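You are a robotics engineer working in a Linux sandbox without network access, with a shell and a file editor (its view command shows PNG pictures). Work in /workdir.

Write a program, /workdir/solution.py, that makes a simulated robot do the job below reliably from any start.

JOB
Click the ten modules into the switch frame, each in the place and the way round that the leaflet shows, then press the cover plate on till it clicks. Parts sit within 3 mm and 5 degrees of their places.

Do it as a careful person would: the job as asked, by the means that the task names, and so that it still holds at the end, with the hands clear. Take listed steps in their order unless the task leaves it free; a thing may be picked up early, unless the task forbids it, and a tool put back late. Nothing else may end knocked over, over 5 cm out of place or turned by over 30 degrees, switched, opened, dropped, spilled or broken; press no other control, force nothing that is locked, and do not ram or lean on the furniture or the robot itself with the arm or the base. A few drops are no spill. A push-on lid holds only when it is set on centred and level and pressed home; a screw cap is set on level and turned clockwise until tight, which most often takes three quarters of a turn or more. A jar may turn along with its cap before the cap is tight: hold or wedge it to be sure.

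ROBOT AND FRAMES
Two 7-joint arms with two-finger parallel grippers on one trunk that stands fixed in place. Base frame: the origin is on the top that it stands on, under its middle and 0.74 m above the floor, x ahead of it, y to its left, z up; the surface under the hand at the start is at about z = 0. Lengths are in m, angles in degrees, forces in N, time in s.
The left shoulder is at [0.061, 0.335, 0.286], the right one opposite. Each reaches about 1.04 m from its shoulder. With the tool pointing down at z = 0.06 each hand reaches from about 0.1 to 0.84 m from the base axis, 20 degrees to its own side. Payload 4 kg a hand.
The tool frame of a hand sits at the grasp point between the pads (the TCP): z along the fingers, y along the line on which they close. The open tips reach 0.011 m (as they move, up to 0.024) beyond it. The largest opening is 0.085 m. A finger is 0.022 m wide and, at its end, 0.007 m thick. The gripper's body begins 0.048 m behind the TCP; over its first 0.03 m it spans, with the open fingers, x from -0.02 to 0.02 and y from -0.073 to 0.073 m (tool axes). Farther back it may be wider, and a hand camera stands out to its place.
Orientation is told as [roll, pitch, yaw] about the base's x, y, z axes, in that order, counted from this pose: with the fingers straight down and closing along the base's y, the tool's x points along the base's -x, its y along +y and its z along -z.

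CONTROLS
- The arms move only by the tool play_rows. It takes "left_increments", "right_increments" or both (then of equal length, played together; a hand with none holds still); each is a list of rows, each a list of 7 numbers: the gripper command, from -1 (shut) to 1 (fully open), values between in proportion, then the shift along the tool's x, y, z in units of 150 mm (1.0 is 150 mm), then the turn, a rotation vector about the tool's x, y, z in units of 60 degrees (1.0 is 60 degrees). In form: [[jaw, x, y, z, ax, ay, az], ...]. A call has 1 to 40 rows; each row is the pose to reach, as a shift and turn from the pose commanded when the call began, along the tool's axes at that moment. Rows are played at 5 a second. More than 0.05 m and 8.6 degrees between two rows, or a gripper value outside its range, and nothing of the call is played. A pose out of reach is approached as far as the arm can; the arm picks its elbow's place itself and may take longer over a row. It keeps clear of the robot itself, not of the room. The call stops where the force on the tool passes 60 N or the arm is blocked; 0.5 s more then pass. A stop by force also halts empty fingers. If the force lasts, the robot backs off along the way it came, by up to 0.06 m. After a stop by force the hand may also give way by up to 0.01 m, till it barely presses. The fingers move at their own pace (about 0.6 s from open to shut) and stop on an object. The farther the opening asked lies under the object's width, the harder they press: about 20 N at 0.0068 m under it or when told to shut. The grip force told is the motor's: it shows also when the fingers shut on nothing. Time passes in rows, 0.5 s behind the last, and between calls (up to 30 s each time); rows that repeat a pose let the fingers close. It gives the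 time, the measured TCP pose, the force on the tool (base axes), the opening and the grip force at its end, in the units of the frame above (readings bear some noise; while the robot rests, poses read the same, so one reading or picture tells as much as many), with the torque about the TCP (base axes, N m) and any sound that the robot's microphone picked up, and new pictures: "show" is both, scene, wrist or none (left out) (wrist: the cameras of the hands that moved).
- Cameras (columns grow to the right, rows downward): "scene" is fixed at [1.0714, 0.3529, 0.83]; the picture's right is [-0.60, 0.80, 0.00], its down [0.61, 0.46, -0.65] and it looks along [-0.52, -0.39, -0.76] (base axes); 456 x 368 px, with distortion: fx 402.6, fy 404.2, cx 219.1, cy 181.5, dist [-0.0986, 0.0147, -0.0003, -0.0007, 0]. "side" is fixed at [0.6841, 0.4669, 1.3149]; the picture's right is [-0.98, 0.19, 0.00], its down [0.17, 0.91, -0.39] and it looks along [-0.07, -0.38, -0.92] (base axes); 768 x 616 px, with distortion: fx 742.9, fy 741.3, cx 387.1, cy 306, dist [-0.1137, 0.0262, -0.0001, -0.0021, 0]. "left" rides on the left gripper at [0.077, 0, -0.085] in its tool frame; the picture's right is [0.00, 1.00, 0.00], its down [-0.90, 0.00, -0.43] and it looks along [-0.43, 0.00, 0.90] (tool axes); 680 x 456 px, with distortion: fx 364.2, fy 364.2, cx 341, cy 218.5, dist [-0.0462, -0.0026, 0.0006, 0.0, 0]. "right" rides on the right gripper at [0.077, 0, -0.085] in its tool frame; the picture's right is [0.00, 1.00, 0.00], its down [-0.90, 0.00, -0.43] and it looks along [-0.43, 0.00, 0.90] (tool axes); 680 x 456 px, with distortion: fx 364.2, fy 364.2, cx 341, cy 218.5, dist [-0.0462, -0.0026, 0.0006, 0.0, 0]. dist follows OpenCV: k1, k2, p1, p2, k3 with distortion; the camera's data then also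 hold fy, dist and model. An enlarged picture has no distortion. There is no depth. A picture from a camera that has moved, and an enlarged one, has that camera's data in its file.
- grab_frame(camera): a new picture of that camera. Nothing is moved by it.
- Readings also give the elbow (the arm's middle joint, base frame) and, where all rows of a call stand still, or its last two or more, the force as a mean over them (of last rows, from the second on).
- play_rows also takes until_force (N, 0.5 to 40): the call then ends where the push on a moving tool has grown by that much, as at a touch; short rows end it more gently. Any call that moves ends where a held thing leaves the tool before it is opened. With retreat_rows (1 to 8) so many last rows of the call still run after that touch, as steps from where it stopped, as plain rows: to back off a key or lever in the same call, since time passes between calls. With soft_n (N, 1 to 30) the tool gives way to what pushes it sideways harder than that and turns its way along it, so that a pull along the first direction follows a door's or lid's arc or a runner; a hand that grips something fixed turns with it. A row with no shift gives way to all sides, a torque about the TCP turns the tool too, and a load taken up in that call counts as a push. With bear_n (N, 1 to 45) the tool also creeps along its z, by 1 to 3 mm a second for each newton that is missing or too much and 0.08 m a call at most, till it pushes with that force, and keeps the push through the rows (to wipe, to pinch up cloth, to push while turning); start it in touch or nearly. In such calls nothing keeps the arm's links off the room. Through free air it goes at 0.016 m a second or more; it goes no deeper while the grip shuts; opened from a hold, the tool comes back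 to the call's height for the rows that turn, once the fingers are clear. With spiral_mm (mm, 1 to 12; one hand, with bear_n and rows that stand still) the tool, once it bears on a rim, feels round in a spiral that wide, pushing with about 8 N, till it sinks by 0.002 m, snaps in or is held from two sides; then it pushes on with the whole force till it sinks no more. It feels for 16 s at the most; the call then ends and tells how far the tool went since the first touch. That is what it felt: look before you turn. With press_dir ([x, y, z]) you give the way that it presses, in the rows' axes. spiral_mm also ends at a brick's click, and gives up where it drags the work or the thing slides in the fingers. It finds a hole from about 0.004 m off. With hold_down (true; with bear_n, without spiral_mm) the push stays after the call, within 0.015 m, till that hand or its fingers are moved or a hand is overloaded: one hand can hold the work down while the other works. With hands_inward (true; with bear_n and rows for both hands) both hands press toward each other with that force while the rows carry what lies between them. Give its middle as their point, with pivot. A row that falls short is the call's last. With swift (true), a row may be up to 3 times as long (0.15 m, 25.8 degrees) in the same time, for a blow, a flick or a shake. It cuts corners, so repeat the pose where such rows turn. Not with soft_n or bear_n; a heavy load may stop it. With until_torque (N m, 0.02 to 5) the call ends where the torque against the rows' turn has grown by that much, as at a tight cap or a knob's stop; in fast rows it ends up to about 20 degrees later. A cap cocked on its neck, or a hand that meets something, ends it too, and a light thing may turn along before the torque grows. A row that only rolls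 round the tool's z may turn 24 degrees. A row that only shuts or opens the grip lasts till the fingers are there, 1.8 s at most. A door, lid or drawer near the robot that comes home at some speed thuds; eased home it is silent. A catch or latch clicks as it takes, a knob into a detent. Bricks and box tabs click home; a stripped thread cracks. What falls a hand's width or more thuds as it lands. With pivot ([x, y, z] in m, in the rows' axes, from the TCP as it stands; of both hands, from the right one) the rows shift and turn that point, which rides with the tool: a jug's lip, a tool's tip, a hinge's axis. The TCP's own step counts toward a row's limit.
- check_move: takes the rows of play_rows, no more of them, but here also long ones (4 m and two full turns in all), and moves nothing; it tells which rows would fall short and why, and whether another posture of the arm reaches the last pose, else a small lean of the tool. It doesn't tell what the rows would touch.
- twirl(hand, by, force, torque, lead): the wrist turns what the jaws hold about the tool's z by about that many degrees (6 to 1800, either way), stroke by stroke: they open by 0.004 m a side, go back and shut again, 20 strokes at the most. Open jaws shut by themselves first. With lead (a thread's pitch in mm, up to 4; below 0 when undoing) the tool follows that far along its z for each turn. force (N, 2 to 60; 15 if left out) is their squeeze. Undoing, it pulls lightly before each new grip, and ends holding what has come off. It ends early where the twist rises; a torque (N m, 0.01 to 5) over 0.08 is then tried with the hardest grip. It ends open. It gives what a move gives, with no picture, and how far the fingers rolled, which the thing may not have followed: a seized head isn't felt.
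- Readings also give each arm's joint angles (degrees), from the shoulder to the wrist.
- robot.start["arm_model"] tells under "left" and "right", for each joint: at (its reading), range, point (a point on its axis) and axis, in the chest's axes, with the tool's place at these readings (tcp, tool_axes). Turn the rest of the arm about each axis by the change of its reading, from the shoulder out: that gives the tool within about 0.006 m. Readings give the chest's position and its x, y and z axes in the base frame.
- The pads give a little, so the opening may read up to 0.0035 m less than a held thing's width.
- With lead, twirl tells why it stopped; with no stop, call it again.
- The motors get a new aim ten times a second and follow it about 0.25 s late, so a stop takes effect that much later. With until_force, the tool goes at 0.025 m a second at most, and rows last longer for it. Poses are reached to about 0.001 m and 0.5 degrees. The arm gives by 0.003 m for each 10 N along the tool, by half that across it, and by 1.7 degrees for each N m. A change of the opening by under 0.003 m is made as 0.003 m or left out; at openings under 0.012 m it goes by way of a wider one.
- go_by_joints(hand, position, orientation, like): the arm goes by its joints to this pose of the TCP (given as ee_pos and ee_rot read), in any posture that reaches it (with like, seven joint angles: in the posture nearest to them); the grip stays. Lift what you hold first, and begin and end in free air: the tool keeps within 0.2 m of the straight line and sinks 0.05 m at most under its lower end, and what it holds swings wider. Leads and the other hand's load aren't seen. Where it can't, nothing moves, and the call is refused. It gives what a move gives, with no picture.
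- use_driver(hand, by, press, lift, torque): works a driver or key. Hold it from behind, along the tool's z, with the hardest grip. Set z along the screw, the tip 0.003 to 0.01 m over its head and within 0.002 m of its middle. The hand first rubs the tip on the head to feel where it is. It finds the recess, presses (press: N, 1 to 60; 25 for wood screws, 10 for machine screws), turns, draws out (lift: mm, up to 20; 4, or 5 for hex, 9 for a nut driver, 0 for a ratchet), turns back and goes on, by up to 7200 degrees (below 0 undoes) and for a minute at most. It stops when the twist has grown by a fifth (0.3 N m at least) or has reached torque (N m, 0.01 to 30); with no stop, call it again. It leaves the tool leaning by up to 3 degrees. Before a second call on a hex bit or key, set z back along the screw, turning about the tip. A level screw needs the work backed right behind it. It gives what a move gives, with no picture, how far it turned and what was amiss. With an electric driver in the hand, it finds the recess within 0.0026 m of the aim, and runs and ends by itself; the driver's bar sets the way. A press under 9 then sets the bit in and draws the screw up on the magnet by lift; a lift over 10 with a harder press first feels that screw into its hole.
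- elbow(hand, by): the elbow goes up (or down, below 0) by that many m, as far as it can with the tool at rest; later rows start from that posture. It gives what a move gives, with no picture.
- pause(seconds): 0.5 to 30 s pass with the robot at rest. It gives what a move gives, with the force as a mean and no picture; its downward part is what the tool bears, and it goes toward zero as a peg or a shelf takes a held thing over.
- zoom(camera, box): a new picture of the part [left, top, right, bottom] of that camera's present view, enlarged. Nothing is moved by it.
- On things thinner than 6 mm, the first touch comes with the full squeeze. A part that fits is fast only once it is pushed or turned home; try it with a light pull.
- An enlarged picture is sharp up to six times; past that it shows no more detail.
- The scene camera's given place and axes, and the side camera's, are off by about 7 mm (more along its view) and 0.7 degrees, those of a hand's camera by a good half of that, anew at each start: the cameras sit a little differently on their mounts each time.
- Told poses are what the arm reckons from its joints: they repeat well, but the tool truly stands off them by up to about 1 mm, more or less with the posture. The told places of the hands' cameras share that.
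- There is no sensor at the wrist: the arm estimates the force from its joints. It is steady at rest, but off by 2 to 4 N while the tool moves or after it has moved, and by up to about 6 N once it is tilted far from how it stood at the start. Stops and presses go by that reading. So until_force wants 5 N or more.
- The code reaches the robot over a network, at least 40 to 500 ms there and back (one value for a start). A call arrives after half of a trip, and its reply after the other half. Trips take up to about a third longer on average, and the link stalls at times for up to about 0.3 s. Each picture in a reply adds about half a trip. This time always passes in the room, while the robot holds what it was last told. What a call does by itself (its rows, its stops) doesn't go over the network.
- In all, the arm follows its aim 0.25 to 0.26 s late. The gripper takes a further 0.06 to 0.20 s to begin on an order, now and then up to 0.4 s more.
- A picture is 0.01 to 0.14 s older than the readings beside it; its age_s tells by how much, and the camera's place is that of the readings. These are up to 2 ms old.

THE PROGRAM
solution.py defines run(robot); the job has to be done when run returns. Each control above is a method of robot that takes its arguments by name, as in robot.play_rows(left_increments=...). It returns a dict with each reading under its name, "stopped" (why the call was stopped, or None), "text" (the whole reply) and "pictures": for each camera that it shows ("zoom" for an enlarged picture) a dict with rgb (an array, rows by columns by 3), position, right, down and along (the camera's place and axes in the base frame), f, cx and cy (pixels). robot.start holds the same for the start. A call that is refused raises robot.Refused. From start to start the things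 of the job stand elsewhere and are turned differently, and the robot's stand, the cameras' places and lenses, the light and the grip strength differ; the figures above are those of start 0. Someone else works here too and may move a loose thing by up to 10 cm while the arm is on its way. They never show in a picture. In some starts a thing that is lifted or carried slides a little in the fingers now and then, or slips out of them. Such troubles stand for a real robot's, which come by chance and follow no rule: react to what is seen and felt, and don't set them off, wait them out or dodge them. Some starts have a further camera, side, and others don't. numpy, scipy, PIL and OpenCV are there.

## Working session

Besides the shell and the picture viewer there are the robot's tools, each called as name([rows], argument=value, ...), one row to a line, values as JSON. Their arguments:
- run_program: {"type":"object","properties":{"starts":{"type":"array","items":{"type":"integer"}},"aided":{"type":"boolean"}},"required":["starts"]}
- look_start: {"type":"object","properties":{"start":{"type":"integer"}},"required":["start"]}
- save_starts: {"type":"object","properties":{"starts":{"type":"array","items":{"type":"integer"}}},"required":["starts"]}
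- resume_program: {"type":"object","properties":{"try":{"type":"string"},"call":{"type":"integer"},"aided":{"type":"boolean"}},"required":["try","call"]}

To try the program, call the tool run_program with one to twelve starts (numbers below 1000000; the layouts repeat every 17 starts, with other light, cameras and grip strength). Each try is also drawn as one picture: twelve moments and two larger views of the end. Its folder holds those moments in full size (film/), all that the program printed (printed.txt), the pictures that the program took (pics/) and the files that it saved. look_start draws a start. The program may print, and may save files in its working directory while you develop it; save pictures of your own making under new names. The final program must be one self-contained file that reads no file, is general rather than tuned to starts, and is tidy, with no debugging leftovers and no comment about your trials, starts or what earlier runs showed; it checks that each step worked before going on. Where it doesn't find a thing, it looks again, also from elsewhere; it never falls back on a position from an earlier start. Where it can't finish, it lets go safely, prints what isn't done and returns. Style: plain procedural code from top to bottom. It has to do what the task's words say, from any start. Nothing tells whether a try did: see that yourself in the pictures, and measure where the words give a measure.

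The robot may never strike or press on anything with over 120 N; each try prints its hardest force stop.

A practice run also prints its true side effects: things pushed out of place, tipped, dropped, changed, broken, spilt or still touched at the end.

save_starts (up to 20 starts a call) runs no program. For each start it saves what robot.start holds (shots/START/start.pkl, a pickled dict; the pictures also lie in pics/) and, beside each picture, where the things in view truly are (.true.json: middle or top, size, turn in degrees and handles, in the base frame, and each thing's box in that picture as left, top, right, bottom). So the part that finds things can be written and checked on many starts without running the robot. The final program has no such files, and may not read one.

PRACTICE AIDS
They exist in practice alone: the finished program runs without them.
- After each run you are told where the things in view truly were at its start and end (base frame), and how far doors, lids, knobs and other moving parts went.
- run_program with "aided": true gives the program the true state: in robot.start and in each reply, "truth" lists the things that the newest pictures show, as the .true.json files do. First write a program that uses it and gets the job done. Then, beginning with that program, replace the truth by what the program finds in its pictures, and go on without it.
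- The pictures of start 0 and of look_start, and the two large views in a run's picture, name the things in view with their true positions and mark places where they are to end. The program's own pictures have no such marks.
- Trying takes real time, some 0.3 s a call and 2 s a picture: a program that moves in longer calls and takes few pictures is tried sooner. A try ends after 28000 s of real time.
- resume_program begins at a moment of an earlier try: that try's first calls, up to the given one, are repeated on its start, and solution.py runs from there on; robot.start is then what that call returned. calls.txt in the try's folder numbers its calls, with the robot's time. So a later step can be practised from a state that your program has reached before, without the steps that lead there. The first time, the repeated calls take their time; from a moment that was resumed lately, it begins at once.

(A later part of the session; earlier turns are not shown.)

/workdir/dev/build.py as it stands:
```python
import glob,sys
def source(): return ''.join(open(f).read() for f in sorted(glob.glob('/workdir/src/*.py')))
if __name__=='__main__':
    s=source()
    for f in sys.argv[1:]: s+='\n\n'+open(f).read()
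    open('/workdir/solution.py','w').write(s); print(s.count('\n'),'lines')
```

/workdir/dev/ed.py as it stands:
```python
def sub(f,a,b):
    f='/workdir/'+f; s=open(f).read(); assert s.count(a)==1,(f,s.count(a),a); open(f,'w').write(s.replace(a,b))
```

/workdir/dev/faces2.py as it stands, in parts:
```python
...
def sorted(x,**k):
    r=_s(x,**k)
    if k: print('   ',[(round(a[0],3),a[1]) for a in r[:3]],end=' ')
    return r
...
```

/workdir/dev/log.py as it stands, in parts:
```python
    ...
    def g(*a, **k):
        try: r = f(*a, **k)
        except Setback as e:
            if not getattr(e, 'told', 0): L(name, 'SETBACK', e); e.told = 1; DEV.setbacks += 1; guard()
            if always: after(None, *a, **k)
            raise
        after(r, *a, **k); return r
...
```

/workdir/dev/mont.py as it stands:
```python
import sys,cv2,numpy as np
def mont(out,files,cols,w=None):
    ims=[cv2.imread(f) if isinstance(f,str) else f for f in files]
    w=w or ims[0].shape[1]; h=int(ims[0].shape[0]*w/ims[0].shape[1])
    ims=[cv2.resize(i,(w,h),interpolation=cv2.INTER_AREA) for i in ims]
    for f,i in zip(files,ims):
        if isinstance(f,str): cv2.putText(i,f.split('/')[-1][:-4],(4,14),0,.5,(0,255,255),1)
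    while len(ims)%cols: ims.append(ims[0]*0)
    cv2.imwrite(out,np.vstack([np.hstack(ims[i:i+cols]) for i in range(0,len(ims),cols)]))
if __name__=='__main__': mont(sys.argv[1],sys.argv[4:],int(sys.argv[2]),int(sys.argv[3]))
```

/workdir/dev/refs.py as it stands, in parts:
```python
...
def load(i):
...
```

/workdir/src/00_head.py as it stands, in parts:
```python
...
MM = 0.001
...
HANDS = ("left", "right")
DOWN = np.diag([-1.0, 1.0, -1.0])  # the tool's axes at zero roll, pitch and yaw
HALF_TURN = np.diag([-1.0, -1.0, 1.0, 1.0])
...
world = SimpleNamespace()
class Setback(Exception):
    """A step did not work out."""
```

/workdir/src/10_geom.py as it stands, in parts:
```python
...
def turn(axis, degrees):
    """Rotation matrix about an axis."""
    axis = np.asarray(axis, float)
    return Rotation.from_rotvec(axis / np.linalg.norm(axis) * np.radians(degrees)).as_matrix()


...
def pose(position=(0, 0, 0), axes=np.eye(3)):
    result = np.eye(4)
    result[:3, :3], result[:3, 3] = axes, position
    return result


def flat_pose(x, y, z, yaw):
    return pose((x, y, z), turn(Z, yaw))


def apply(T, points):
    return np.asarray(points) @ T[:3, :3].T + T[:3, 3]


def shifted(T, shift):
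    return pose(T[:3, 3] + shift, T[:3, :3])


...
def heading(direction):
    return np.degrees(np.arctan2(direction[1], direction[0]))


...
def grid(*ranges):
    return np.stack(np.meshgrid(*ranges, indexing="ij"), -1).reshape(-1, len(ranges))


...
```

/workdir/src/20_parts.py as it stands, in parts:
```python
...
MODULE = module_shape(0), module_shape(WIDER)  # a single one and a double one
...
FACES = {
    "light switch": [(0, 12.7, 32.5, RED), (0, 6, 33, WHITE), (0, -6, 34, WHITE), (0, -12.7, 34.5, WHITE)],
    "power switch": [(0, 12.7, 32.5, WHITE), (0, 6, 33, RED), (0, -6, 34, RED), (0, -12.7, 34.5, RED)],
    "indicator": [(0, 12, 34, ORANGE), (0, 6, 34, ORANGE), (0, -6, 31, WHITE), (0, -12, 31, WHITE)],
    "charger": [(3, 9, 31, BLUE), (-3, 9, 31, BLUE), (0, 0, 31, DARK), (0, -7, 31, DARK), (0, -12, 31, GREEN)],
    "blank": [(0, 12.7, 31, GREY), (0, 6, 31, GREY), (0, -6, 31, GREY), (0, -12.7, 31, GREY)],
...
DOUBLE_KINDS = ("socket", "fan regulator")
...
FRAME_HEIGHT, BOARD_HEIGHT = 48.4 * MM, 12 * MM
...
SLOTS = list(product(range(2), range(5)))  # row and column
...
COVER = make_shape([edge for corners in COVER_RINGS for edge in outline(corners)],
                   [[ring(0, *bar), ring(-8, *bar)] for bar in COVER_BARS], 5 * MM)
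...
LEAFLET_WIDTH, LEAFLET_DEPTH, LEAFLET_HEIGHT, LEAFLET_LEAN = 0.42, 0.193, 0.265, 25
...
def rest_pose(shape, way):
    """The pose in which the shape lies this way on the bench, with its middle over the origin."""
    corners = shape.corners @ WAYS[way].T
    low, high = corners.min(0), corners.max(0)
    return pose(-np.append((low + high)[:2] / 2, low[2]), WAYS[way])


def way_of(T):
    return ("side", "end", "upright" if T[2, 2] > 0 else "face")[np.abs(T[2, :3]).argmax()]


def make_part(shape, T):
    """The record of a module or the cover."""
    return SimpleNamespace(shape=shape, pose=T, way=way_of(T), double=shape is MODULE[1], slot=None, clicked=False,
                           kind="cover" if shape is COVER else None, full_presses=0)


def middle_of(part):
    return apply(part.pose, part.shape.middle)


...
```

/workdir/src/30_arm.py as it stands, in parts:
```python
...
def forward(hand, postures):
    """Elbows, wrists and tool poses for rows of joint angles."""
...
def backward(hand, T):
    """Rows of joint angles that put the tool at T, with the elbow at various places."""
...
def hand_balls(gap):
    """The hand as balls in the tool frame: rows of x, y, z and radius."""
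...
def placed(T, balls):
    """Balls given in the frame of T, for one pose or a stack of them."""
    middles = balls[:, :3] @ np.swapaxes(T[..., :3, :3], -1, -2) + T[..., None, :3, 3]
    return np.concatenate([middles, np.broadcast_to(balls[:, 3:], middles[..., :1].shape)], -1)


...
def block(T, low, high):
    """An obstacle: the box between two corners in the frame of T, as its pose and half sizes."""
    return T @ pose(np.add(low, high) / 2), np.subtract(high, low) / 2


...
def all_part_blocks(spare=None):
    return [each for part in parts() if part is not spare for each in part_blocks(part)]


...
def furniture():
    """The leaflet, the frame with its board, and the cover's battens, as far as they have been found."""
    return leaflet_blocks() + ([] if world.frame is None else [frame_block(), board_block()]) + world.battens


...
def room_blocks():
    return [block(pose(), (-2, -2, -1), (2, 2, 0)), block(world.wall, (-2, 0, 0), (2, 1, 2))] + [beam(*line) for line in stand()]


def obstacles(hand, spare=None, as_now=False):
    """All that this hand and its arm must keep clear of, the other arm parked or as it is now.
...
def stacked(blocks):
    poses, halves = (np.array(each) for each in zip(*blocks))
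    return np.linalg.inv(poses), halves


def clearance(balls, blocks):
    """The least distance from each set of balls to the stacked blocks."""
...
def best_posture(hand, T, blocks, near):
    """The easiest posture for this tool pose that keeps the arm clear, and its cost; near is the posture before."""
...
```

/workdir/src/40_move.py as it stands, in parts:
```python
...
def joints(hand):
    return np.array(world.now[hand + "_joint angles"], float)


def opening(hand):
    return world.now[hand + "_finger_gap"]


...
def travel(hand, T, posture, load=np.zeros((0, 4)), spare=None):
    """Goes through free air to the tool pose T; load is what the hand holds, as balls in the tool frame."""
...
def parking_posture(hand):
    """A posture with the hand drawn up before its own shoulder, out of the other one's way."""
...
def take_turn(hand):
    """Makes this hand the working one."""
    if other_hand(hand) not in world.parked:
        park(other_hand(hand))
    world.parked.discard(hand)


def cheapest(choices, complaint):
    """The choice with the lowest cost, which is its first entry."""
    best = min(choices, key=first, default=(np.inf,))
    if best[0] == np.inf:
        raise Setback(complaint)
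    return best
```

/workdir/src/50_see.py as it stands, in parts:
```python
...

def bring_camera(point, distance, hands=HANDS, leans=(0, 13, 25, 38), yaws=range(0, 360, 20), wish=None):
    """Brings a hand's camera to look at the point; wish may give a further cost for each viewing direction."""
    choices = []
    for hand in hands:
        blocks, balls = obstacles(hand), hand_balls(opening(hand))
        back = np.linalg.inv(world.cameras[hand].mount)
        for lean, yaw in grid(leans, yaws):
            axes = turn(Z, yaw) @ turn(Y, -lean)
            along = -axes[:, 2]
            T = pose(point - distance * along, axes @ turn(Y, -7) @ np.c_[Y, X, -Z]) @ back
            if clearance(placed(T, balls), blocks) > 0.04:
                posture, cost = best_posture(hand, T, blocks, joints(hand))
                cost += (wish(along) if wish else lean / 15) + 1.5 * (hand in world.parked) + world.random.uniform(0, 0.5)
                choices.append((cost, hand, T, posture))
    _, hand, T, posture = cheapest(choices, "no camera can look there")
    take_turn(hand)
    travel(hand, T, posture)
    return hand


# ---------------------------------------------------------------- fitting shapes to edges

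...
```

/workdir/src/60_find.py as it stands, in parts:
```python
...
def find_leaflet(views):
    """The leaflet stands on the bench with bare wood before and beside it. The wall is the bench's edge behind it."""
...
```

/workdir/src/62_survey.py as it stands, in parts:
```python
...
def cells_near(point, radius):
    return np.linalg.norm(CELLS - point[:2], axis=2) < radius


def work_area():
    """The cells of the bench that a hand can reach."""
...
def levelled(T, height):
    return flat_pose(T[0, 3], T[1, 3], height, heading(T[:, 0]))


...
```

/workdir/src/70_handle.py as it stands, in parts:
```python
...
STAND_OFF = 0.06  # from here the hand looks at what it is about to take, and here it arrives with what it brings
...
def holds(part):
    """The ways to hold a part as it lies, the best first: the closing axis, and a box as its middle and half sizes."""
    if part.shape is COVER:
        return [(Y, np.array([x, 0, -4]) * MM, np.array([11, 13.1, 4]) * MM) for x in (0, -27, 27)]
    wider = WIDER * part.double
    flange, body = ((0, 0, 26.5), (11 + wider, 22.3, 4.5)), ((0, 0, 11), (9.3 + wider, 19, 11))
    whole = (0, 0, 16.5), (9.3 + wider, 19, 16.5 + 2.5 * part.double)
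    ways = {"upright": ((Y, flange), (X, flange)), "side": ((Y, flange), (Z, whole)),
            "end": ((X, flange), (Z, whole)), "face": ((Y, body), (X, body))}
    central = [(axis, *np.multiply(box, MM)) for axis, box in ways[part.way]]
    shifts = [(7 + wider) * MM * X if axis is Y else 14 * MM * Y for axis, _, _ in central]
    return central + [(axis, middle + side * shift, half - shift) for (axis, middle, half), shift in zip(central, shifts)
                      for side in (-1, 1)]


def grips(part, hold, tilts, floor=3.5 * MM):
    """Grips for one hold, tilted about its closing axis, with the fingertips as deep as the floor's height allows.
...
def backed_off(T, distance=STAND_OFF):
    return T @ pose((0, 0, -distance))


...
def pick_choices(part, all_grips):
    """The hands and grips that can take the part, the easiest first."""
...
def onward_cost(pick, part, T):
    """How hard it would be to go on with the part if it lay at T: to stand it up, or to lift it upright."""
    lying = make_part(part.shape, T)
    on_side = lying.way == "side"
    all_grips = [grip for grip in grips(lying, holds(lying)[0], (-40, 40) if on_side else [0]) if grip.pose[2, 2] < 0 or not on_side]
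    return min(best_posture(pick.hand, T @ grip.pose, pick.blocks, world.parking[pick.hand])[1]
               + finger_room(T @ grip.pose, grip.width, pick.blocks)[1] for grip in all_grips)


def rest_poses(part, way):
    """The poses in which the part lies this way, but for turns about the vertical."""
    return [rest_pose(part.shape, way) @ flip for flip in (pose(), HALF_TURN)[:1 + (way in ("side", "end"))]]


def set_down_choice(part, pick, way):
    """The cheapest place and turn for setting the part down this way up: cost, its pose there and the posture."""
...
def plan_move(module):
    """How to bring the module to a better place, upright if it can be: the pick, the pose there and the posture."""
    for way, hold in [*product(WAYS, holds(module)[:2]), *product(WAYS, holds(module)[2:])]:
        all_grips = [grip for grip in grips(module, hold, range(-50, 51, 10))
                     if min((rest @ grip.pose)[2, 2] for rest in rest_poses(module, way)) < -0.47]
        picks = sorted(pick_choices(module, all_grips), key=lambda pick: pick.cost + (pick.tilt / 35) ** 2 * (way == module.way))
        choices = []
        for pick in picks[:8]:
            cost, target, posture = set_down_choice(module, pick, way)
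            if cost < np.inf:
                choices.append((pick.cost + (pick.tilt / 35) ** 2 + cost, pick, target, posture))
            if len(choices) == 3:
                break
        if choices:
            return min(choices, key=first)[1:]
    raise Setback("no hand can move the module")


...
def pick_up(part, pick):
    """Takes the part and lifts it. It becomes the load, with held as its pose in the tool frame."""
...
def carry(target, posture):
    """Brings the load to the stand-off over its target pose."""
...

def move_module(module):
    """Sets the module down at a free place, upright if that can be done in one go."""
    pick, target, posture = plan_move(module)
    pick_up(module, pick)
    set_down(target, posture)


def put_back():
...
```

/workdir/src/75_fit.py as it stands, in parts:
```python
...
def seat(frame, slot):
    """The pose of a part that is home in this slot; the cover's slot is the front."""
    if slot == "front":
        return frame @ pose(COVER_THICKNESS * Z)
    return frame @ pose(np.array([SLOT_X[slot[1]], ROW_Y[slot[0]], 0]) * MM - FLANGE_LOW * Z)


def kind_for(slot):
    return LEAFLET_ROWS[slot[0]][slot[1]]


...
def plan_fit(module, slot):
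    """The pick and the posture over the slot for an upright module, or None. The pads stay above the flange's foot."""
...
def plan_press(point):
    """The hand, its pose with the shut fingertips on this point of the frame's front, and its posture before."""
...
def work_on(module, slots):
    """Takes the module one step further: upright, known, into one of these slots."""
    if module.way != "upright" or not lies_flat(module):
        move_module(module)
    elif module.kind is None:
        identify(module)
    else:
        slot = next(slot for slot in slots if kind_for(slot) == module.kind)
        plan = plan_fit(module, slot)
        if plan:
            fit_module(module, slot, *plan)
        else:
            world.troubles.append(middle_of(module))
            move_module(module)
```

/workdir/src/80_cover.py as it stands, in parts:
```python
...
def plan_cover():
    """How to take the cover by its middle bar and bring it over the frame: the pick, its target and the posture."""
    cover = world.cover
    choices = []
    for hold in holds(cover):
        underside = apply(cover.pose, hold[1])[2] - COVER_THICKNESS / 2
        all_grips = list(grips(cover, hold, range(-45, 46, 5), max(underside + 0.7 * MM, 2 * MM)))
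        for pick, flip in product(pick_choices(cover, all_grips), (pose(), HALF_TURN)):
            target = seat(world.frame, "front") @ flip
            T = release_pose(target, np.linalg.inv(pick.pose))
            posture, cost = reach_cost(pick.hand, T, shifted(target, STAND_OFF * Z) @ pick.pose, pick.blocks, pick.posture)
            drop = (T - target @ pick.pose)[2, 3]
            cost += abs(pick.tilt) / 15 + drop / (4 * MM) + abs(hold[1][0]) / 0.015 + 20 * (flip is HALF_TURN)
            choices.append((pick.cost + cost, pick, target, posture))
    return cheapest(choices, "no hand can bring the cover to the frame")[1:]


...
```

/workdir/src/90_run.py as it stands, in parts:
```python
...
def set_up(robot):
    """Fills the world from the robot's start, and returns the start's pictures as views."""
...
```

```bash
cd /workdir && cat > /tmp/e3.py <<'EOF'
import sys,re; sys.path.insert(0,'/workdir/dev')
from ed import sub
s=open('/workdir/src/50_see.py').read()
a=s.index("def bring_camera"); b=s.index("# ---------------------------------------------------------------- fitting shapes")
s=s[:a]+'''def camera_choices(hand, point, distance, leans, yaws, wish):
    """The poses from which this hand's camera can look at the point: cost, hand, tool pose and posture."""
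    blocks, balls = obstacles(hand), hand_balls(opening(hand))
    back = np.linalg.inv(world.cameras[hand].mount)
    for lean, yaw in grid(leans, yaws):
        axes = turn(Z, yaw) @ turn(Y, -lean)
        along = -axes[:, 2]
        T = pose(point - distance * along, axes @ turn(Y, -7) @ np.c_[Y, X, -Z]) @ back
        if clearance(placed(T, balls), blocks) > 0.04:
            posture, cost = best_posture(hand, T, blocks, joints(hand))
            cost += (wish(along) if wish else lean / 15) + 1.5 * (hand in world.parked) + world.random.uniform(0, 0.5)
            if posture is not None and cost < np.inf:
                yield cost, hand, T, posture


def bring_camera(point, distance, hands=HANDS, leans=(0, 13, 25, 38), yaws=range(0, 360, 20), wish=None):
    """Brings a hand's camera to look at the point, if need be from farther off and at more of a slant.

    Wish may give a further cost for each viewing direction.
    """
    for farther, more in ((0, 0), (0.07, 6), (0.14, 14)):
        choices = [choice for hand in hands
                   for choice in camera_choices(hand, point, distance + farther, np.add(leans, more), yaws, wish)]
        if choices:
            break
    _, hand, T, posture = cheapest(choices, "no camera can look there")
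    take_turn(hand)
    travel(hand, T, posture)
    return hand


'''+s[b:]
s=s.replace("if posture is not None and cost < np.inf:","if cost < np.inf:")
open('/workdir/src/50_see.py','w').write(s)
sub('src/70_handle.py',"np.array([11, 13.1, 4]) * MM) for x in (0, -27, 27)]","np.array([25, 13.1, 4]) * MM) for x in (0, -27, 27, -45, 45)]")
sub('src/80_cover.py',"range(-45, 46, 5)","range(-55, 56, 5)")
EOF
python3 /tmp/e3.py; cat > dev/reach.py <<'EOF'
# offline test of the planners on all layouts, with a kinematic mock of the robot
from rp import *
import rp, json, time
def setq(h,q):
    T=forward(h,q)[2][0]; world.now[h+'_ee_pos']=T[:3,3]; world.now[h+'_ee_rot']=Rotation.from_matrix(T[:3,:3]@DOWN).as_euler('xyz',degrees=True); world.now[h+'_joint angles']=np.array(q)
def cmd(name,**a):
    assert name=='go_by_joints'; setq(a['hand'],a['like']); return {'stopped':None}
rp.command=cmd
def layout(n):
    st=pickle.load(open('shots/%d/start.pkl'%n,'rb')); V=set_up(SimpleNamespace(start=st)); find_leaflet(V); world.parking={h:parking_posture(h) for h in HANDS}
    th=[]
    for f in glob.glob('shots/%d/pics/*.true.json'%n):
        d=json.load(open(f))
        for t in (d['things'] if isinstance(d,dict) else d):
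            if 'centre' in t and not any(o['name']==t['name'] and o['centre']==t['centre'] for o in th): th.append(t)
    world.frame={13:flat_pose(.42,.022,FRAME_HEIGHT,180),16:flat_pose(.352,.242,FRAME_HEIGHT,-135)}.get(n%17,flat_pose(.62,.022,FRAME_HEIGHT,180))
    for t in th:
        c=t['centre']; k=[k for k in FACES if k[:5]==t['name'][:5]]
        if k:
            sh=MODULE[k[0] in DOUBLE_KINDS]; m=make_part(sh,flat_pose(*c[:2],0,t['yaw'])@rest_pose(sh,'upright' if t['tilt']<10 else 'side')); m.true=k[0]; world.modules.append(m)
        elif 'cover' in t['name']:
            T=flat_pose(*c[:2],.026,t['yaw']); world.cover=make_part(COVER,T); world.battens=[block(levelled(T,0),(-.054,-.087,0),(.054,.087,.016))]
        elif 'leaflet' in t['name']: world.leaflet=flat_pose(*c[:2],0,t['yaw'])@pose((0,-LEAFLET_DEPTH/2,0))
        elif 'tape' in t['name']: world.clutter.append(block(pose(c),[-.035]*3,[.035]*3))
    world.bare=work_area()
    for h in HANDS: setq(h,world.parking[h]); world.parked.add(h)
def go(pick,part,target,posture):
    take_turn(pick.hand); world.now[pick.hand+'_finger_gap']=pick.gap; travel(pick.hand,backed_off(part.pose@pick.pose),pick.posture)
    T=shifted(part.pose@pick.pose,STAND_OFF*Z); q=backward(pick.hand,T)
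    if not len(q): raise Setback('lift out of reach')
    setq(pick.hand,q[np.abs(q-joints(pick.hand)).sum(1).argmin()]); world.now[pick.hand+'_finger_gap']=pick.width
    world.load=SimpleNamespace(hand=pick.hand,part=part,width=pick.width,held=np.linalg.inv(pick.pose)); carry(target,posture); world.load=None; part.pose=target; part.way=way_of(target)
def do(m):
    steps=[]; slot=[s for s in SLOTS if kind_for(s)==m.true][0]
    for _ in range(5):
        if m.way=='upright':
            if m.kind is None: bring_camera(middle_of(m),.22); m.kind=m.true
            p=plan_fit(m,slot)
            if p: go(p[0],m,seat(world.frame,slot),p[1]); return steps
            world.troubles.append(middle_of(m))
        p,T,q=plan_move(m); steps.append('%s%d'%(way_of(T)[0],p.tilt)); go(p,m,T,q)
    raise Setback('endless '+str(steps))
if __name__=='__main__':
  moved=sys.argv[1]
  for n in map(int,sys.argv[2:]):
    layout(n); rs=np.random.default_rng(n+int(time.time())%1000); out=[]; t0=time.time()
    for m in world.modules+[world.cover]:
        T0,w0=m.pose,m.way
        if moved!='0':
            for _ in range(200):
                a=rs.uniform(0,7); d=rs.uniform(.03,.1); way=rs.choice(['upright','side','side','end','face']) if moved=='2' and m.shape is not COVER else m.way
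                c=middle_of(m)[:2]+d*np.array([np.cos(a),np.sin(a)])
                T=flat_pose(*c,0,rs.uniform(0,360))@rest_pose(m.shape,way) if m.shape is not COVER else None
                if T is None: break
                pts=apply(T,m.shape.corners)
                if clearance(np.c_[pts,0*pts[:,0]],stacked(furniture()+all_part_blocks(m)+room_blocks()[1:]))>(.002 if moved=='2' else .01) and world.bench[cells_near(middle_of(m),.02)].all(): m.pose,m.way=T,way; break
        at=(m.way,m.double,middle_of(m)[:2].round(3))
        try:
            if m.shape is COVER:
                for o,s in zip(world.modules,SLOTS): o.pose=seat(world.frame,s); o.kind=kind_for(s); o.shape=MODULE[s[1]==2]; o.double=s[1]==2
                bring_camera(m.pose[:3,3],.33,leans=(13,25,38,50)); p,T,q=plan_cover(); out.append('cover %s %d x%.0f'%(p.hand,p.tilt,apply(p.pose,[0,0,.02])[0]*1e3)); go(p,m,T,q); plan_press(T[:3,3])
            else: out.append(','.join(do(m)) or '-')
        except Setback as e: out.append('FAIL[%s %s]'%(at,e)); world.load=None; [setq(h,world.parking[h]) for h in HANDS]
        m.pose,m.way=T0,w0
    print(n,' '.join(out),'%.0fs'%(time.time()-t0),flush=True)
EOF
export OMP_NUM_THREADS=1; (python3 dev/reach.py 0 0 1 2 3 4 5 6 7 8 > /tmp/r1 2>&1 & python3 dev/reach.py 0 9 10 11 12 13 14 15 16 > /tmp/r2 2>&1; wait); cat /tmp/r1 /tmp/r2
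```

```text
0 u40 u-40 - s10,u-30 s0,u-40 u-30 s0,u-40 u20 s20,u-30 u-30 cover left 55 x11 51s
1 s-30,u-40 u-30 - u-40 u50 u-40 u-30 u30 u-40 u-30 cover right 30 x30 41s
2 u-30 u50 - u-40 s-20,u-40 u-40 u-30 u30 u-30 u-30 cover right 25 x29 40s
3 s20,u-40 u40 - u-30 s0,u-30 u-30 u-40 - u-30 u40 cover left -55 x11 36s
4 u-30 s-20,u40 - u-30 u-30 u-30 u-40 - s0,u-40 u-40 cover right 55 x11 32s
5 s10,u-30 u40 - u30 u-40 s-10,u-40 u-40 u-30 s0,u40 u-30 cover right 55 x11 53s
6 u50 u-40 - u-40 u-30 s0,u-30 s-10,u50 - u-40 s-20,u-40 cover right -30 x30 58s
7 s0,u-30 s0,u-30 - u30 u-30 u-40 u-30 - s-10,u50 u-30 cover right 35 x31 39s
8 u-40 u-40 - s-20,u-40 s0,u-40 u-40 u-30 - s0,u-40 u-30 cover right 55 x11 40s
9 s-20,u40 s0,u40 - u-30 u40 u-30 u-30 u50 s-20,u40 u-40 cover right 20 x28 41s
10 s30,u40 u40 - u-30 u-40 u-30 u-40 - s-10,u40 u-40 cover right 25 x29 37s
11 u-30 u-40 - u-40 u40 s-10,u40 u-40 - s0,u-30 s0,u-40 cover right 25 x29 44s
12 u-30 u-30 - u-40 u-30 u40 u-40 u20 u-30 u-40 cover right 55 x11 37s
13 u30 u50 - u50 s-10,u-40 s-10,u-40 s0,u-40 - u40 u40 cover left -10 x-27 36s
14 u-40 u-30 - s0,u-40 u-40 s-10,u-40 u-30 u40 u-30 s-10,u40 cover right 30 x30 53s
15 u50 u-30 - s-20,u-40 u-40 s-20,u40 s40,u-30 u20 u-30 u-40 cover right 30 x30 53s
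16 s20,u-40 s-20,u40 - s0,u-40 s-10,u40 u-30 s-10,u40 - s-10,u-40 u-40 cover left -20 x26 55s
```

```bash
cd /workdir && python3 - <<'EOF'
import sys; sys.path.insert(0,'/workdir/dev')
from ed import sub
sub('src/80_cover.py','''            cost += abs(pick.tilt) / 15 + drop / (4 * MM) + abs(hold[1][0]) / 0.015 + 20 * (flip is HALF_TURN)
''','''            sight = (T @ world.cameras[pick.hand].mount)[:3, 2]
            cost += (pick.tilt / 22) ** 2 + 6 * sight[2] + drop / (4 * MM) + abs(hold[1][0]) / 0.015 + 20 * (flip is HALF_TURN)
''')
EOF
export OMP_NUM_THREADS=1; (timeout 570 python3 dev/reach.py 2 0 1 2 3 4 5 6 7 8 > /tmp/r1 2>&1 & timeout 570 python3 dev/reach.py 2 9 10 11 12 13 14 15 16 > /tmp/r2 2>&1; wait); cat /tmp/r1 /tmp/r2
```

```text
0 u30 u-40 u-30 u-30 - e-40,u-30 s0,u-40 u-30 s-20,u40 u-40 cover right 25 x29 43s
1 FAIL[('upright', False, array([ 0.429, -0.349])) no hand can move the module] u40 u40 e50,u-40 u20 s-20,u-30 u-20 s-30,u40 - u-20 cover right 25 x29 42s
2 e50,u-30 e-40,u-20 u30 e40,u-30 - u-50 e0,u-30 u50 u-30 u-30 cover right 25 x29 40s
3 e50,u-30 e-50,u-30 u-30 e0,u30 FAIL[('face', False, array([ 0.546, -0.186])) endless ['f0', 'f0', 'f0', 'f0', 'f0']] s0,u40 e-50,u-40 s-50,u-30 - e-40,u-30 cover right 30 x30 77s
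4 s0,u-40 u-40 s-20,u40 f-10,e50,u-40 u-30 e-50,u-40 - u-30 s0,u-40 u-40 cover left 40 x33 63s
5 - - u-50 s-30,u-40 u-20 u-30 u-30 s50,u-40 u40 e40,u-20 cover left 30 x30 38s
6 - s-20,u-30 s-40,u-40 s-40,u-30 e-40,u-30 - FAIL[('face', False, array([ 0.541, -0.128])) endless ['f-10', 'f-10', 'f-10', 'f-10', 'f-10']] - - u-30 cover right 25 x29 69s
7 - u-30 u-30 u30 u-40 u-40 e-50,u-30 u50 u40 u-20 cover right 30 x30 32s
8 u40 e50,u-40 u-30 s-30,u-40 e-40,e10,u-40 u-40 - e-40,u-40 u40 e-50,u-30 cover left 40 x51 54s
9 s0,u-30 - u-50 u50 e-50,u-30 u-30 u-30 u10 u-30 u-30 cover right 20 x28 37s
10 u-40 - u40 e-10,u-20 - u-40 u-30 u-30 s-40,u-40 - cover right 25 x29 39s
11 - s0,u40 u-30 f-40,e-40,u-20 e-40,u-40 e-40,u-30 u-30 u30 - u-20 cover right 25 x29 43s
12 s-10,u40 e30,u-30 s50,u-40 u-30 u-30 - e-20,u30 u40 u-30 u-20 cover left 40 x33 52s
13 FAIL[('end', False, array([ 0.469, -0.175])) endless ['e0', 'e0', 'e0', 'e0', 'e0']] - - u-40 FAIL[('face', False, array([ 0.468, -0.187])) endless ['f0', 'f0', 'f0', 'f0', 'f0']] u-20 s-40,u-30 u-50 - - cover right 10 x-27 78s
14 u30 u-40 - u40 - - - u50 s10,u-30 - cover right 30 x30 28s
15 u-30 FAIL[('face', False, array([0.379, 0.003])) endless ['e-40', 'e10', 'e0', 'e0', 'e0']] s10,u-30 u-40 u-20 s-10,u-30 FAIL[('face', False, array([ 0.191, -0.311])) endless ['e-50', 'e10', 'e0', 'e0', 'e0']] - u-20 e-50,u-30 cover right 30 x30 95s
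16 u-30 - u-50 FAIL[('face', False, array([0.57 , 0.118])) no free way for the arm] - - - s10,u-30 u-20 u-30 cover left -5 x-27 27s
```

```bash
cd /workdir && cat > /tmp/d.py <<'EOF'
import sys; sys.path.insert(0,'/workdir/dev')
from reach import *
import rp
layout(3); m=world.modules[4]; rs=np.random.default_rng(0)
for t in range(4):
    m.pose=flat_pose(.546,-.186,0,rs.uniform(0,360))@rest_pose(m.shape,'face'); m.way='face'
    for _ in range(3):
        p,T,q=plan_move(m); print(t,m.way,'->',way_of(T),p.hand,p.tilt,round(p.width*1e3),T[:2,3].round(3),round(heading(T[:,0])))
        if way_of(T)==m.way and _:
            for way,hold in product(('side','end'),holds(m)[:2]):
                G=[g for g in grips(m,hold,range(-50,51,10)) if min((r@g.pose)[2,2] for r in rest_poses(m,way))<-.47]
                P=sorted(pick_choices(m,G),key=lambda p:p.cost)
                print('    ',way,hold[0],len(G),[(p.hand[0],p.tilt,round(p.cost,1),round(set_down_choice(m,p,way)[0],1)) for p in P])
            break
        go(p,m,T,q)
        if m.way=='upright': break
EOF
OMP_NUM_THREADS=1 python3 /tmp/d.py
```

```text
0 face -> end right -50 19 [ 0.52 -0.13] -150
0 end -> upright right -20 22 [ 0.468 -0.14 ] 180
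1 face -> face right 0 38 [ 0.588 -0.144] -90
1 face -> end right -50 19 [ 0.52 -0.13] 30
1 end -> upright right -20 22 [ 0.468 -0.14 ] 0
2 face -> end right 50 19 [ 0.514 -0.136] 60
2 end -> upright right -30 22 [ 0.468 -0.14 ] 0
3 face -> face right 0 38 [ 0.588 -0.144] 180
3 face -> face right 0 38 [ 0.588 -0.144] 180
     side [0. 1. 0.] 8 [('r', -40, 4.2, inf), ('r', 40, 4.6, inf), ('r', -50, 5.6, inf), ('l', -50, 6.4, inf), ('r', 50, 6.9, inf), ('l', 50, 8.4, inf)]
     side [1. 0. 0.] 0 []
     end [0. 1. 0.] 0 []
     end [1. 0. 0.] 8 [('r', 40, 2.1, inf), ('l', 40, 2.4, inf)]
```

```bash
cd /workdir && python3 - <<'EOF'
import sys; sys.path.insert(0,'/workdir/dev')
from ed import sub
sub('src/70_handle.py','''    """How hard it would be to go on with the part if it lay at T: to stand it up, or to lift it upright."""
    lying = make_part(part.shape, T)
    on_side = lying.way == "side"
    all_grips = [grip for grip in grips(lying, holds(lying)[0], (-40, 40) if on_side else [0]) if grip.pose[2, 2] < 0 or not on_side]
''','''    """How hard it would be to go on with the part if it lay at T: to turn it up further, or to lift it upright."""
    lying = make_part(part.shape, T)
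    hold, tilts = {"upright": (0, [0]), "face": (1, (-50, 50))}.get(lying.way, (0, (-40, 40)))
    all_grips = [grip for grip in grips(lying, holds(lying)[hold], tilts) if grip.pose[2, 2] < 0 or lying.way == "face"]
''')
sub('src/70_handle.py','''    pick, target, posture = plan_move(module)
    pick_up(module, pick)
''','''    pick, target, posture = plan_move(module)
    if way_of(target) == module.way:
        world.troubles.append(middle_of(module))
    pick_up(module, pick)
''')
sub('src/75_fit.py','''            world.troubles.append(middle_of(module))
            move_module(module)''','''            move_module(module)''')
sub('dev/reach.py',"            world.troubles.append(middle_of(m))\n        p,T,q=plan_move(m);","        p,T,q=plan_move(m); way_of(T)==m.way and world.troubles.append(middle_of(m));")
EOF
grep -n -E "SETBACK|PARTS|stray .*/|left the tool|module near.*None j" runs/017_start11/log.txt | cut -c1-170 | head -40; grep -c stray runs/017_start11/log.txt
```

```text
41:[39 126s] module near [ 0.386 -0.34 ] None judged [(-0.14, 0.55), (-0.17, 0.55), (-0.23, 0.52)]
58:[59 176s] module near [ 0.158 -0.374] None judged [(0.44, 0.33), (0.43, 0.32), (0.42, 0.33)]
160:[278 807s] stray [852.0, -100.0, 55.0] 1 None/upright2 (836.3 -63.8 8.0 | -69.1 24.4) 0.81 11.3s
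162:[278 807s] PARTS 11 True [(array([ 0.158, -0.374]), array([0.038, 0.034])), (array([0.164, 0.116]), array([0.016, 0.016]))]
166:[281 834s] look_again SETBACK a part is not where it was
299:[543 1594s] stray [196.0, 128.0, 55.0] 1 None/upright2 (175.3 121.8 0.8 | -139.0 0.3) 0.98 12.1s
301:[543 1594s] stray [148.0, 128.0, 55.0] 1 None/upright2 (175.4 121.7 1.0 | -139.1 0.4) 0.98 9.0s
321:[581 1738s] PARTS 10 True [(array([ 0.16 , -0.376]), array([0.036, 0.032])), (array([0.162, 0.112]), array([0.013, 0.023]))]
647:[884 2348s] module near [ 0.24  -0.116] None judged [(-0.14, 0.54), (-0.24, 0.52), (-0.24, 0.52)]
649:[886 2352s] module near [0.406 0.348] None judged [(0.1, 0.4), (0.02, 0.42), (-0.02, 0.46)]
660:[898 2379s] module near [0.036 0.244] None judged [(0.05, 0.61), (0.03, 0.59), (-0.01, 0.61)]
664:[902 2386s] module near [0.394 0.358] None judged [(-0.03, 0.46), (-0.04, 0.46), (0.05, 0.36)]
667:[904 2391s] PARTS 10 True [(array([ 0.16 , -0.376]), array([0.036, 0.032])), (array([0.036, 0.244]), array([0.027, 0.041])), (array([0.394, 0.358]), array([0.01 , 0.0
785:[1009 2581s] go_by_joints stopped (left hand): the held thing left the tool; the commanded pose is now the measured  []
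786:[1009 2581s] travel SETBACK the arm was stopped on its way
790:[1013 2588s] module near [0.352 0.327] None judged [(-0.03, 0.53), (-0.19, 0.53), (-0.18, 0.52)]
793:[1015 2592s] PARTS 10 True [(array([ 0.16 , -0.376]), array([0.036, 0.032])), (array([0.036, 0.244]), array([0.027, 0.041])), (array([0.394, 0.358]), array([0.01 , 0.
117
```

```bash
cd /workdir && sed -n '25,66p;155,172p' runs/017_start11/log.txt | grep -v " travel\| vias" | cut -c1-190; sed -n '632,668p' runs/017_start11/log.txt | grep -v " travel\| vias" | cut -c1-150; grep stray runs/017_start11/log.txt | awk '{print $(NF-1)}' | sort -n | tail -12 | tr '\n' ' '; ls runs/017_start11/ | grep -E "^v0(4|5|6)" | tr '\n' ' '
```

```text
[24 89s] cal left (619.7 22.4 48.4 | -0.3 0.0) [-1.34  3.63  9.35] [ 0.2  -0.15  0.46]
[28 100s] flat True (869.0 -93.2 25.8 | 20.4 0.3) 1.0
[28 100s] note_seat cover/upright (869.0 -93.2 25.8 | -159.6 0.3) None
[28 100s] cover cover/upright (869.0 -93.2 25.8 | -159.6 0.3)
[30 104s] module near [0.208 0.146] None/upright (184.2 127.5 0.1 | 40.5 0.0) judged [(0.85, 0.6), (0.78, 0.45), (0.58, 0.42)]
[32 110s] module near [ 0.304 -0.076] None/side (310.8 -60.2 9.0 | 81.6 84.6) judged [(1.0, 0.74), (0.65, 0.72), (0.3, 0.74)]
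[35 118s] module near [ 0.336 -0.212] None/side (317.5 -222.2 9.0 | -155.6 84.6) judged [(1.0, 0.74), (0.71, 0.55), (0.64, 0.57)]
[37 122s] module near [ 0.339 -0.138] None/side (326.1 -131.0 9.0 | -213.6 84.6) judged [(1.0, 0.75), (0.52, 0.71), (0.66, 0.49)]
[39 126s] module near [ 0.386 -0.34 ] None judged [(-0.14, 0.55), (-0.17, 0.55), (-0.23, 0.52)]
[41 130s] module near [ 0.42  -0.068] None/side (428.7 -82.1 9.0 | -62.7 84.6) judged [(1.0, 0.77), (0.53, 0.71), (0.59, 0.55)]
[43 133s] module near [ 0.428 -0.215] None/side (415.4 -208.1 8.9 | -204.3 84.6) judged [(0.99, 0.77), (0.6, 0.51), (0.37, 0.7)]
[45 139s] module near [0.572 0.212] None/side (573.6 229.5 9.0 | 85.1 84.6) judged [(1.0, 0.75), (0.53, 0.71), (0.37, 0.75)]
[47 144s] module near [ 0.61  -0.108] None/side (623.9 -107.9 8.9 | -12.2 84.6) judged [(0.97, 0.78), (0.45, 0.73), (0.64, 0.52)]
[50 152s] module near [0.762 0.144] None/upright2 (766.6 143.7 0.4 | 18.5 0.0) judged [(1.0, 0.8), (1.0, 0.8), (0.72, 0.56)]
[59 176s] module near [ 0.158 -0.374] None judged [(0.44, 0.33), (0.43, 0.32), (0.42, 0.33)]
[61 184s] module near [0.344 0.172] None/side (351.1 183.2 8.9 | 57.1 84.6) judged [(1.0, 0.75), (0.48, 0.74), (0.35, 0.74)]
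[259 765s] stray [564.0, -196.0, 55.0] 1 None 0.37 7.5s
[259 765s] stray [516.0, -196.0, 55.0] 1 None 0 6.8s
[278 807s] stray [852.0, -100.0, 55.0] 1 None/upright2 (836.3 -63.8 8.0 | -69.1 24.4) 0.81 11.3s
[278 807s] note_seat None/upright2 (836.3 -63.8 8.0 | -69.1 24.4) None
[278 807s] PARTS 11 True [(array([ 0.158, -0.374]), array([0.038, 0.034])), (array([0.164, 0.116]), array([0.016, 0.016]))]
[278 807s] plan_move None/upright2 (836.3 -63.8 8.0 | -69.1 24.4) right tilt 30 w 44.5 gap 59.5 cost 4.2 -> upright (412.0 40.0 0.0 | -30.0 0.0)
[279 827s]  slide {'gap': 0.0595, 'rest': 0} False z 216.0 F [0.8, -1.0, 0.5] gap 0.0592
[281 834s] look_again SETBACK a part is not where it was
[281 834s] again None/upright2 (836.3 -63.8 8.0 | -69.1 24.4) judged [(0.43, 0.32), (0.32, 0.4)]
[281 834s] recovered None
[871 2330s] frame seen True [-0.1 -0.5  0.7] 0.2 sup 0.95 of 244
[872 2330s] seat light switch True [0.2 0.1 2.4] 0.4 sup 0.98 of 45 light switch
[872 2330s] plan_press left (563.3 -13.4 85.2 | -0.3 0.0) [ 37.  49.   6.  62.  -5.  70. -31.]
[874 2332s] frame seen True [ 0.1 -0.4  0.4] 0.2 sup 0.95 of 246
[875 2332s] seat light switch True [0.1 0.1 2.6] 0.4 sup 0.98 of 45 light switch
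[876 2334s]  slide {'gap': 0} [ 0.  -0.4  0. ] z 100.4 F [0.8, -0.1, 0.3] gap 0.0
[877 2336s]  slide {'step': 0.005, 'until_force': 10} [-0.1  0.1  1.5] z 84.9 F [2.4, -0.4, 2.3] gap 0.0
[878 2339s] play_rows None ['heard: snap']
[878 2339s]  slide {'rest': 9, 'bear_n': 25} False z 83.6 F [-6.0, 5.3, 25.0] gap 0.0
[879 2341s]  slide {'step': 0.012, 'rest': 1} [  0.2   0.3 -15.7] z 129.7 F [1.6, -1.8, 1.0] gap 0.0
[880 2342s]  slide {'step': 0.012, 'rest': 1} [0.7 0.2 0. ] z 145.4 F [1.6, -1.2, -1.0] gap 0.0
[880 2342s] CLICK light switch (0, 4) True 1
[884 2348s] module near [ 0.24  -0.116] None judged [(-0.14, 0.54), (-0.24, 0.52), (-0.24, 0.52)]
[886 2352s] module near [0.406 0.348] None judged [(0.1, 0.4), (0.02, 0.42), (-0.02, 0.46)]
[888 2356s] module near [ 0.416 -0.074] None/upright (420.6 -69.4 0.2 | 149.8 0.0) judged [(0.98, 0.8), (0.82, 0.57), (0.64, 0.59)]
[890 2360s] module near [ 0.52  -0.149] None/upright (523.2 -145.2 0.1 | 120.3 0.0) judged [(1.0, 0.8), (0.83, 0.59), (0.75, 0.58)]
[892 2364s] module near [ 0.594 -0.181] None/upright (595.9 -176.4 0.1 | 119.5 0.0) judged [(0.99, 0.8), (0.94, 0.73), (1.0, 0.62)]
[894 2367s] module near [0.773 0.148] None/upright2 (766.5 144.1 0.4 | 18.4 0.0) judged [(1.0, 0.8), (1.0, 0.8), (0.76, 0.48)]
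[898 2379s] module near [0.036 0.244] None judged [(0.05, 0.61), (0.03, 0.59), (-0.01, 0.61)]
[900 2382s] module near [0.169 0.123] None/upright2 (175.7 120.0 0.4 | 40.5 0.0) judged [(1.0, 0.8), (1.0, 0.8), (0.82, 0.52)]
[902 2386s] module near [0.394 0.358] None judged [(-0.03, 0.46), (-0.04, 0.46), (0.05, 0.36)]
[904 2391s] module near [0.422 0.036] None/upright (420.5 36.0 0.0 | 150.0 0.0) judged [(1.0, 0.8), (0.74, 0.63), (0.72, 0.61)]
[904 2391s] PARTS 10 True [(array([ 0.16 , -0.376]), array([0.036, 0.032])), (array([0.036, 0.244]), array([0.027, 0.041])), (array([0.394, 0.358]), a
0.63 0.63 0.64 0.66 0.68 0.71 0.71 0.71 0.74 0.81 0.98 0.98 v041_19_mod.jpg v043_20_mod.jpg v045_21_mod.jpg v047_22_mod.jpg v050_23_mod.jpg v052_24_wide.jpg v055_25_wide.jpg v059_26_mod.jpg v061_27_mod.jpg v063_28_wide.jpg v066_29_wide.jpg v068_30_wide.jpg 
```

```bash
cd /workdir && grep -n -E "PARTS|module near" runs/017_start12/log.txt | tail -9 | cut -c1-250; ls runs/017_start12 | grep wide | tail -6; python3 dev/mont.py /tmp/m.png 2 680 $(ls runs/017_start12/*wide* | tail -4)
```

```text
62:[64 178s] module near [ 0.316 -0.239] None/side (329.3 -248.9 8.9 | -33.4 84.6) judged [(0.97, 0.69), (0.66, 0.53), (0.6, 0.52)]
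63:[64 178s] PARTS 10 True [(array([ 0.16 , -0.374]), array([0.034, 0.036])), (array([0.22 , 0.382]), array([0.014, 0.052])), (array([0.474, 0.396]), array([0.098, 0.024])), (array([0.802, 0.392]), array([0.012, 0.058]))]
420:[394 723s] module near [0.187 0.249] None judged [(-0.21, 0.53), (-0.23, 0.53), (-0.24, 0.53)]
423:[397 730s] module near [ 0.367 -0.244] None judged [(-0.05, 0.54), (0.02, 0.47), (-0.0, 0.47)]
425:[399 739s] module near [0.573 0.21 ] None/side (576.9 220.7 9.0 | 64.2 84.6) judged [(0.98, 0.76), (0.36, 0.7), (0.15, 0.68)]
426:[399 739s] PARTS 10 True [(array([ 0.16 , -0.374]), array([0.034, 0.036])), (array([0.802, 0.392]), array([0.012, 0.058])), (array([0.187, 0.249]), array([0.065, 0.059])), (array([0.438, 0.396]), array([0.024, 0.238])), (array([ 0.367, -0.244]), 
508:[470 855s] module near [0.202 0.042] None judged [(-0.3, 0.5), (-0.3, 0.5), (-0.3, 0.5)]
510:[472 858s] module near [0.538 0.146] None/side (529.0 127.7 9.0 | -113.1 84.6) judged [(0.99, 0.8), (0.63, 0.53), (0.59, 0.45)]
511:[472 858s] PARTS 10 True [(array([ 0.16 , -0.374]), array([0.034, 0.036])), (array([0.802, 0.392]), array([0.012, 0.058])), (array([ 0.367, -0.244]), array([0.056, 0.037])), (array([0.202, 0.042]), array([0.054, 0.07 ])), (array([0.42 , 0.398]), 
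v045_21_wide.jpg
v051_24_wide.jpg
v057_27_wide.jpg
v060_28_wide.jpg
v392_99_wide.jpg
v468_118_wide.jpg
```

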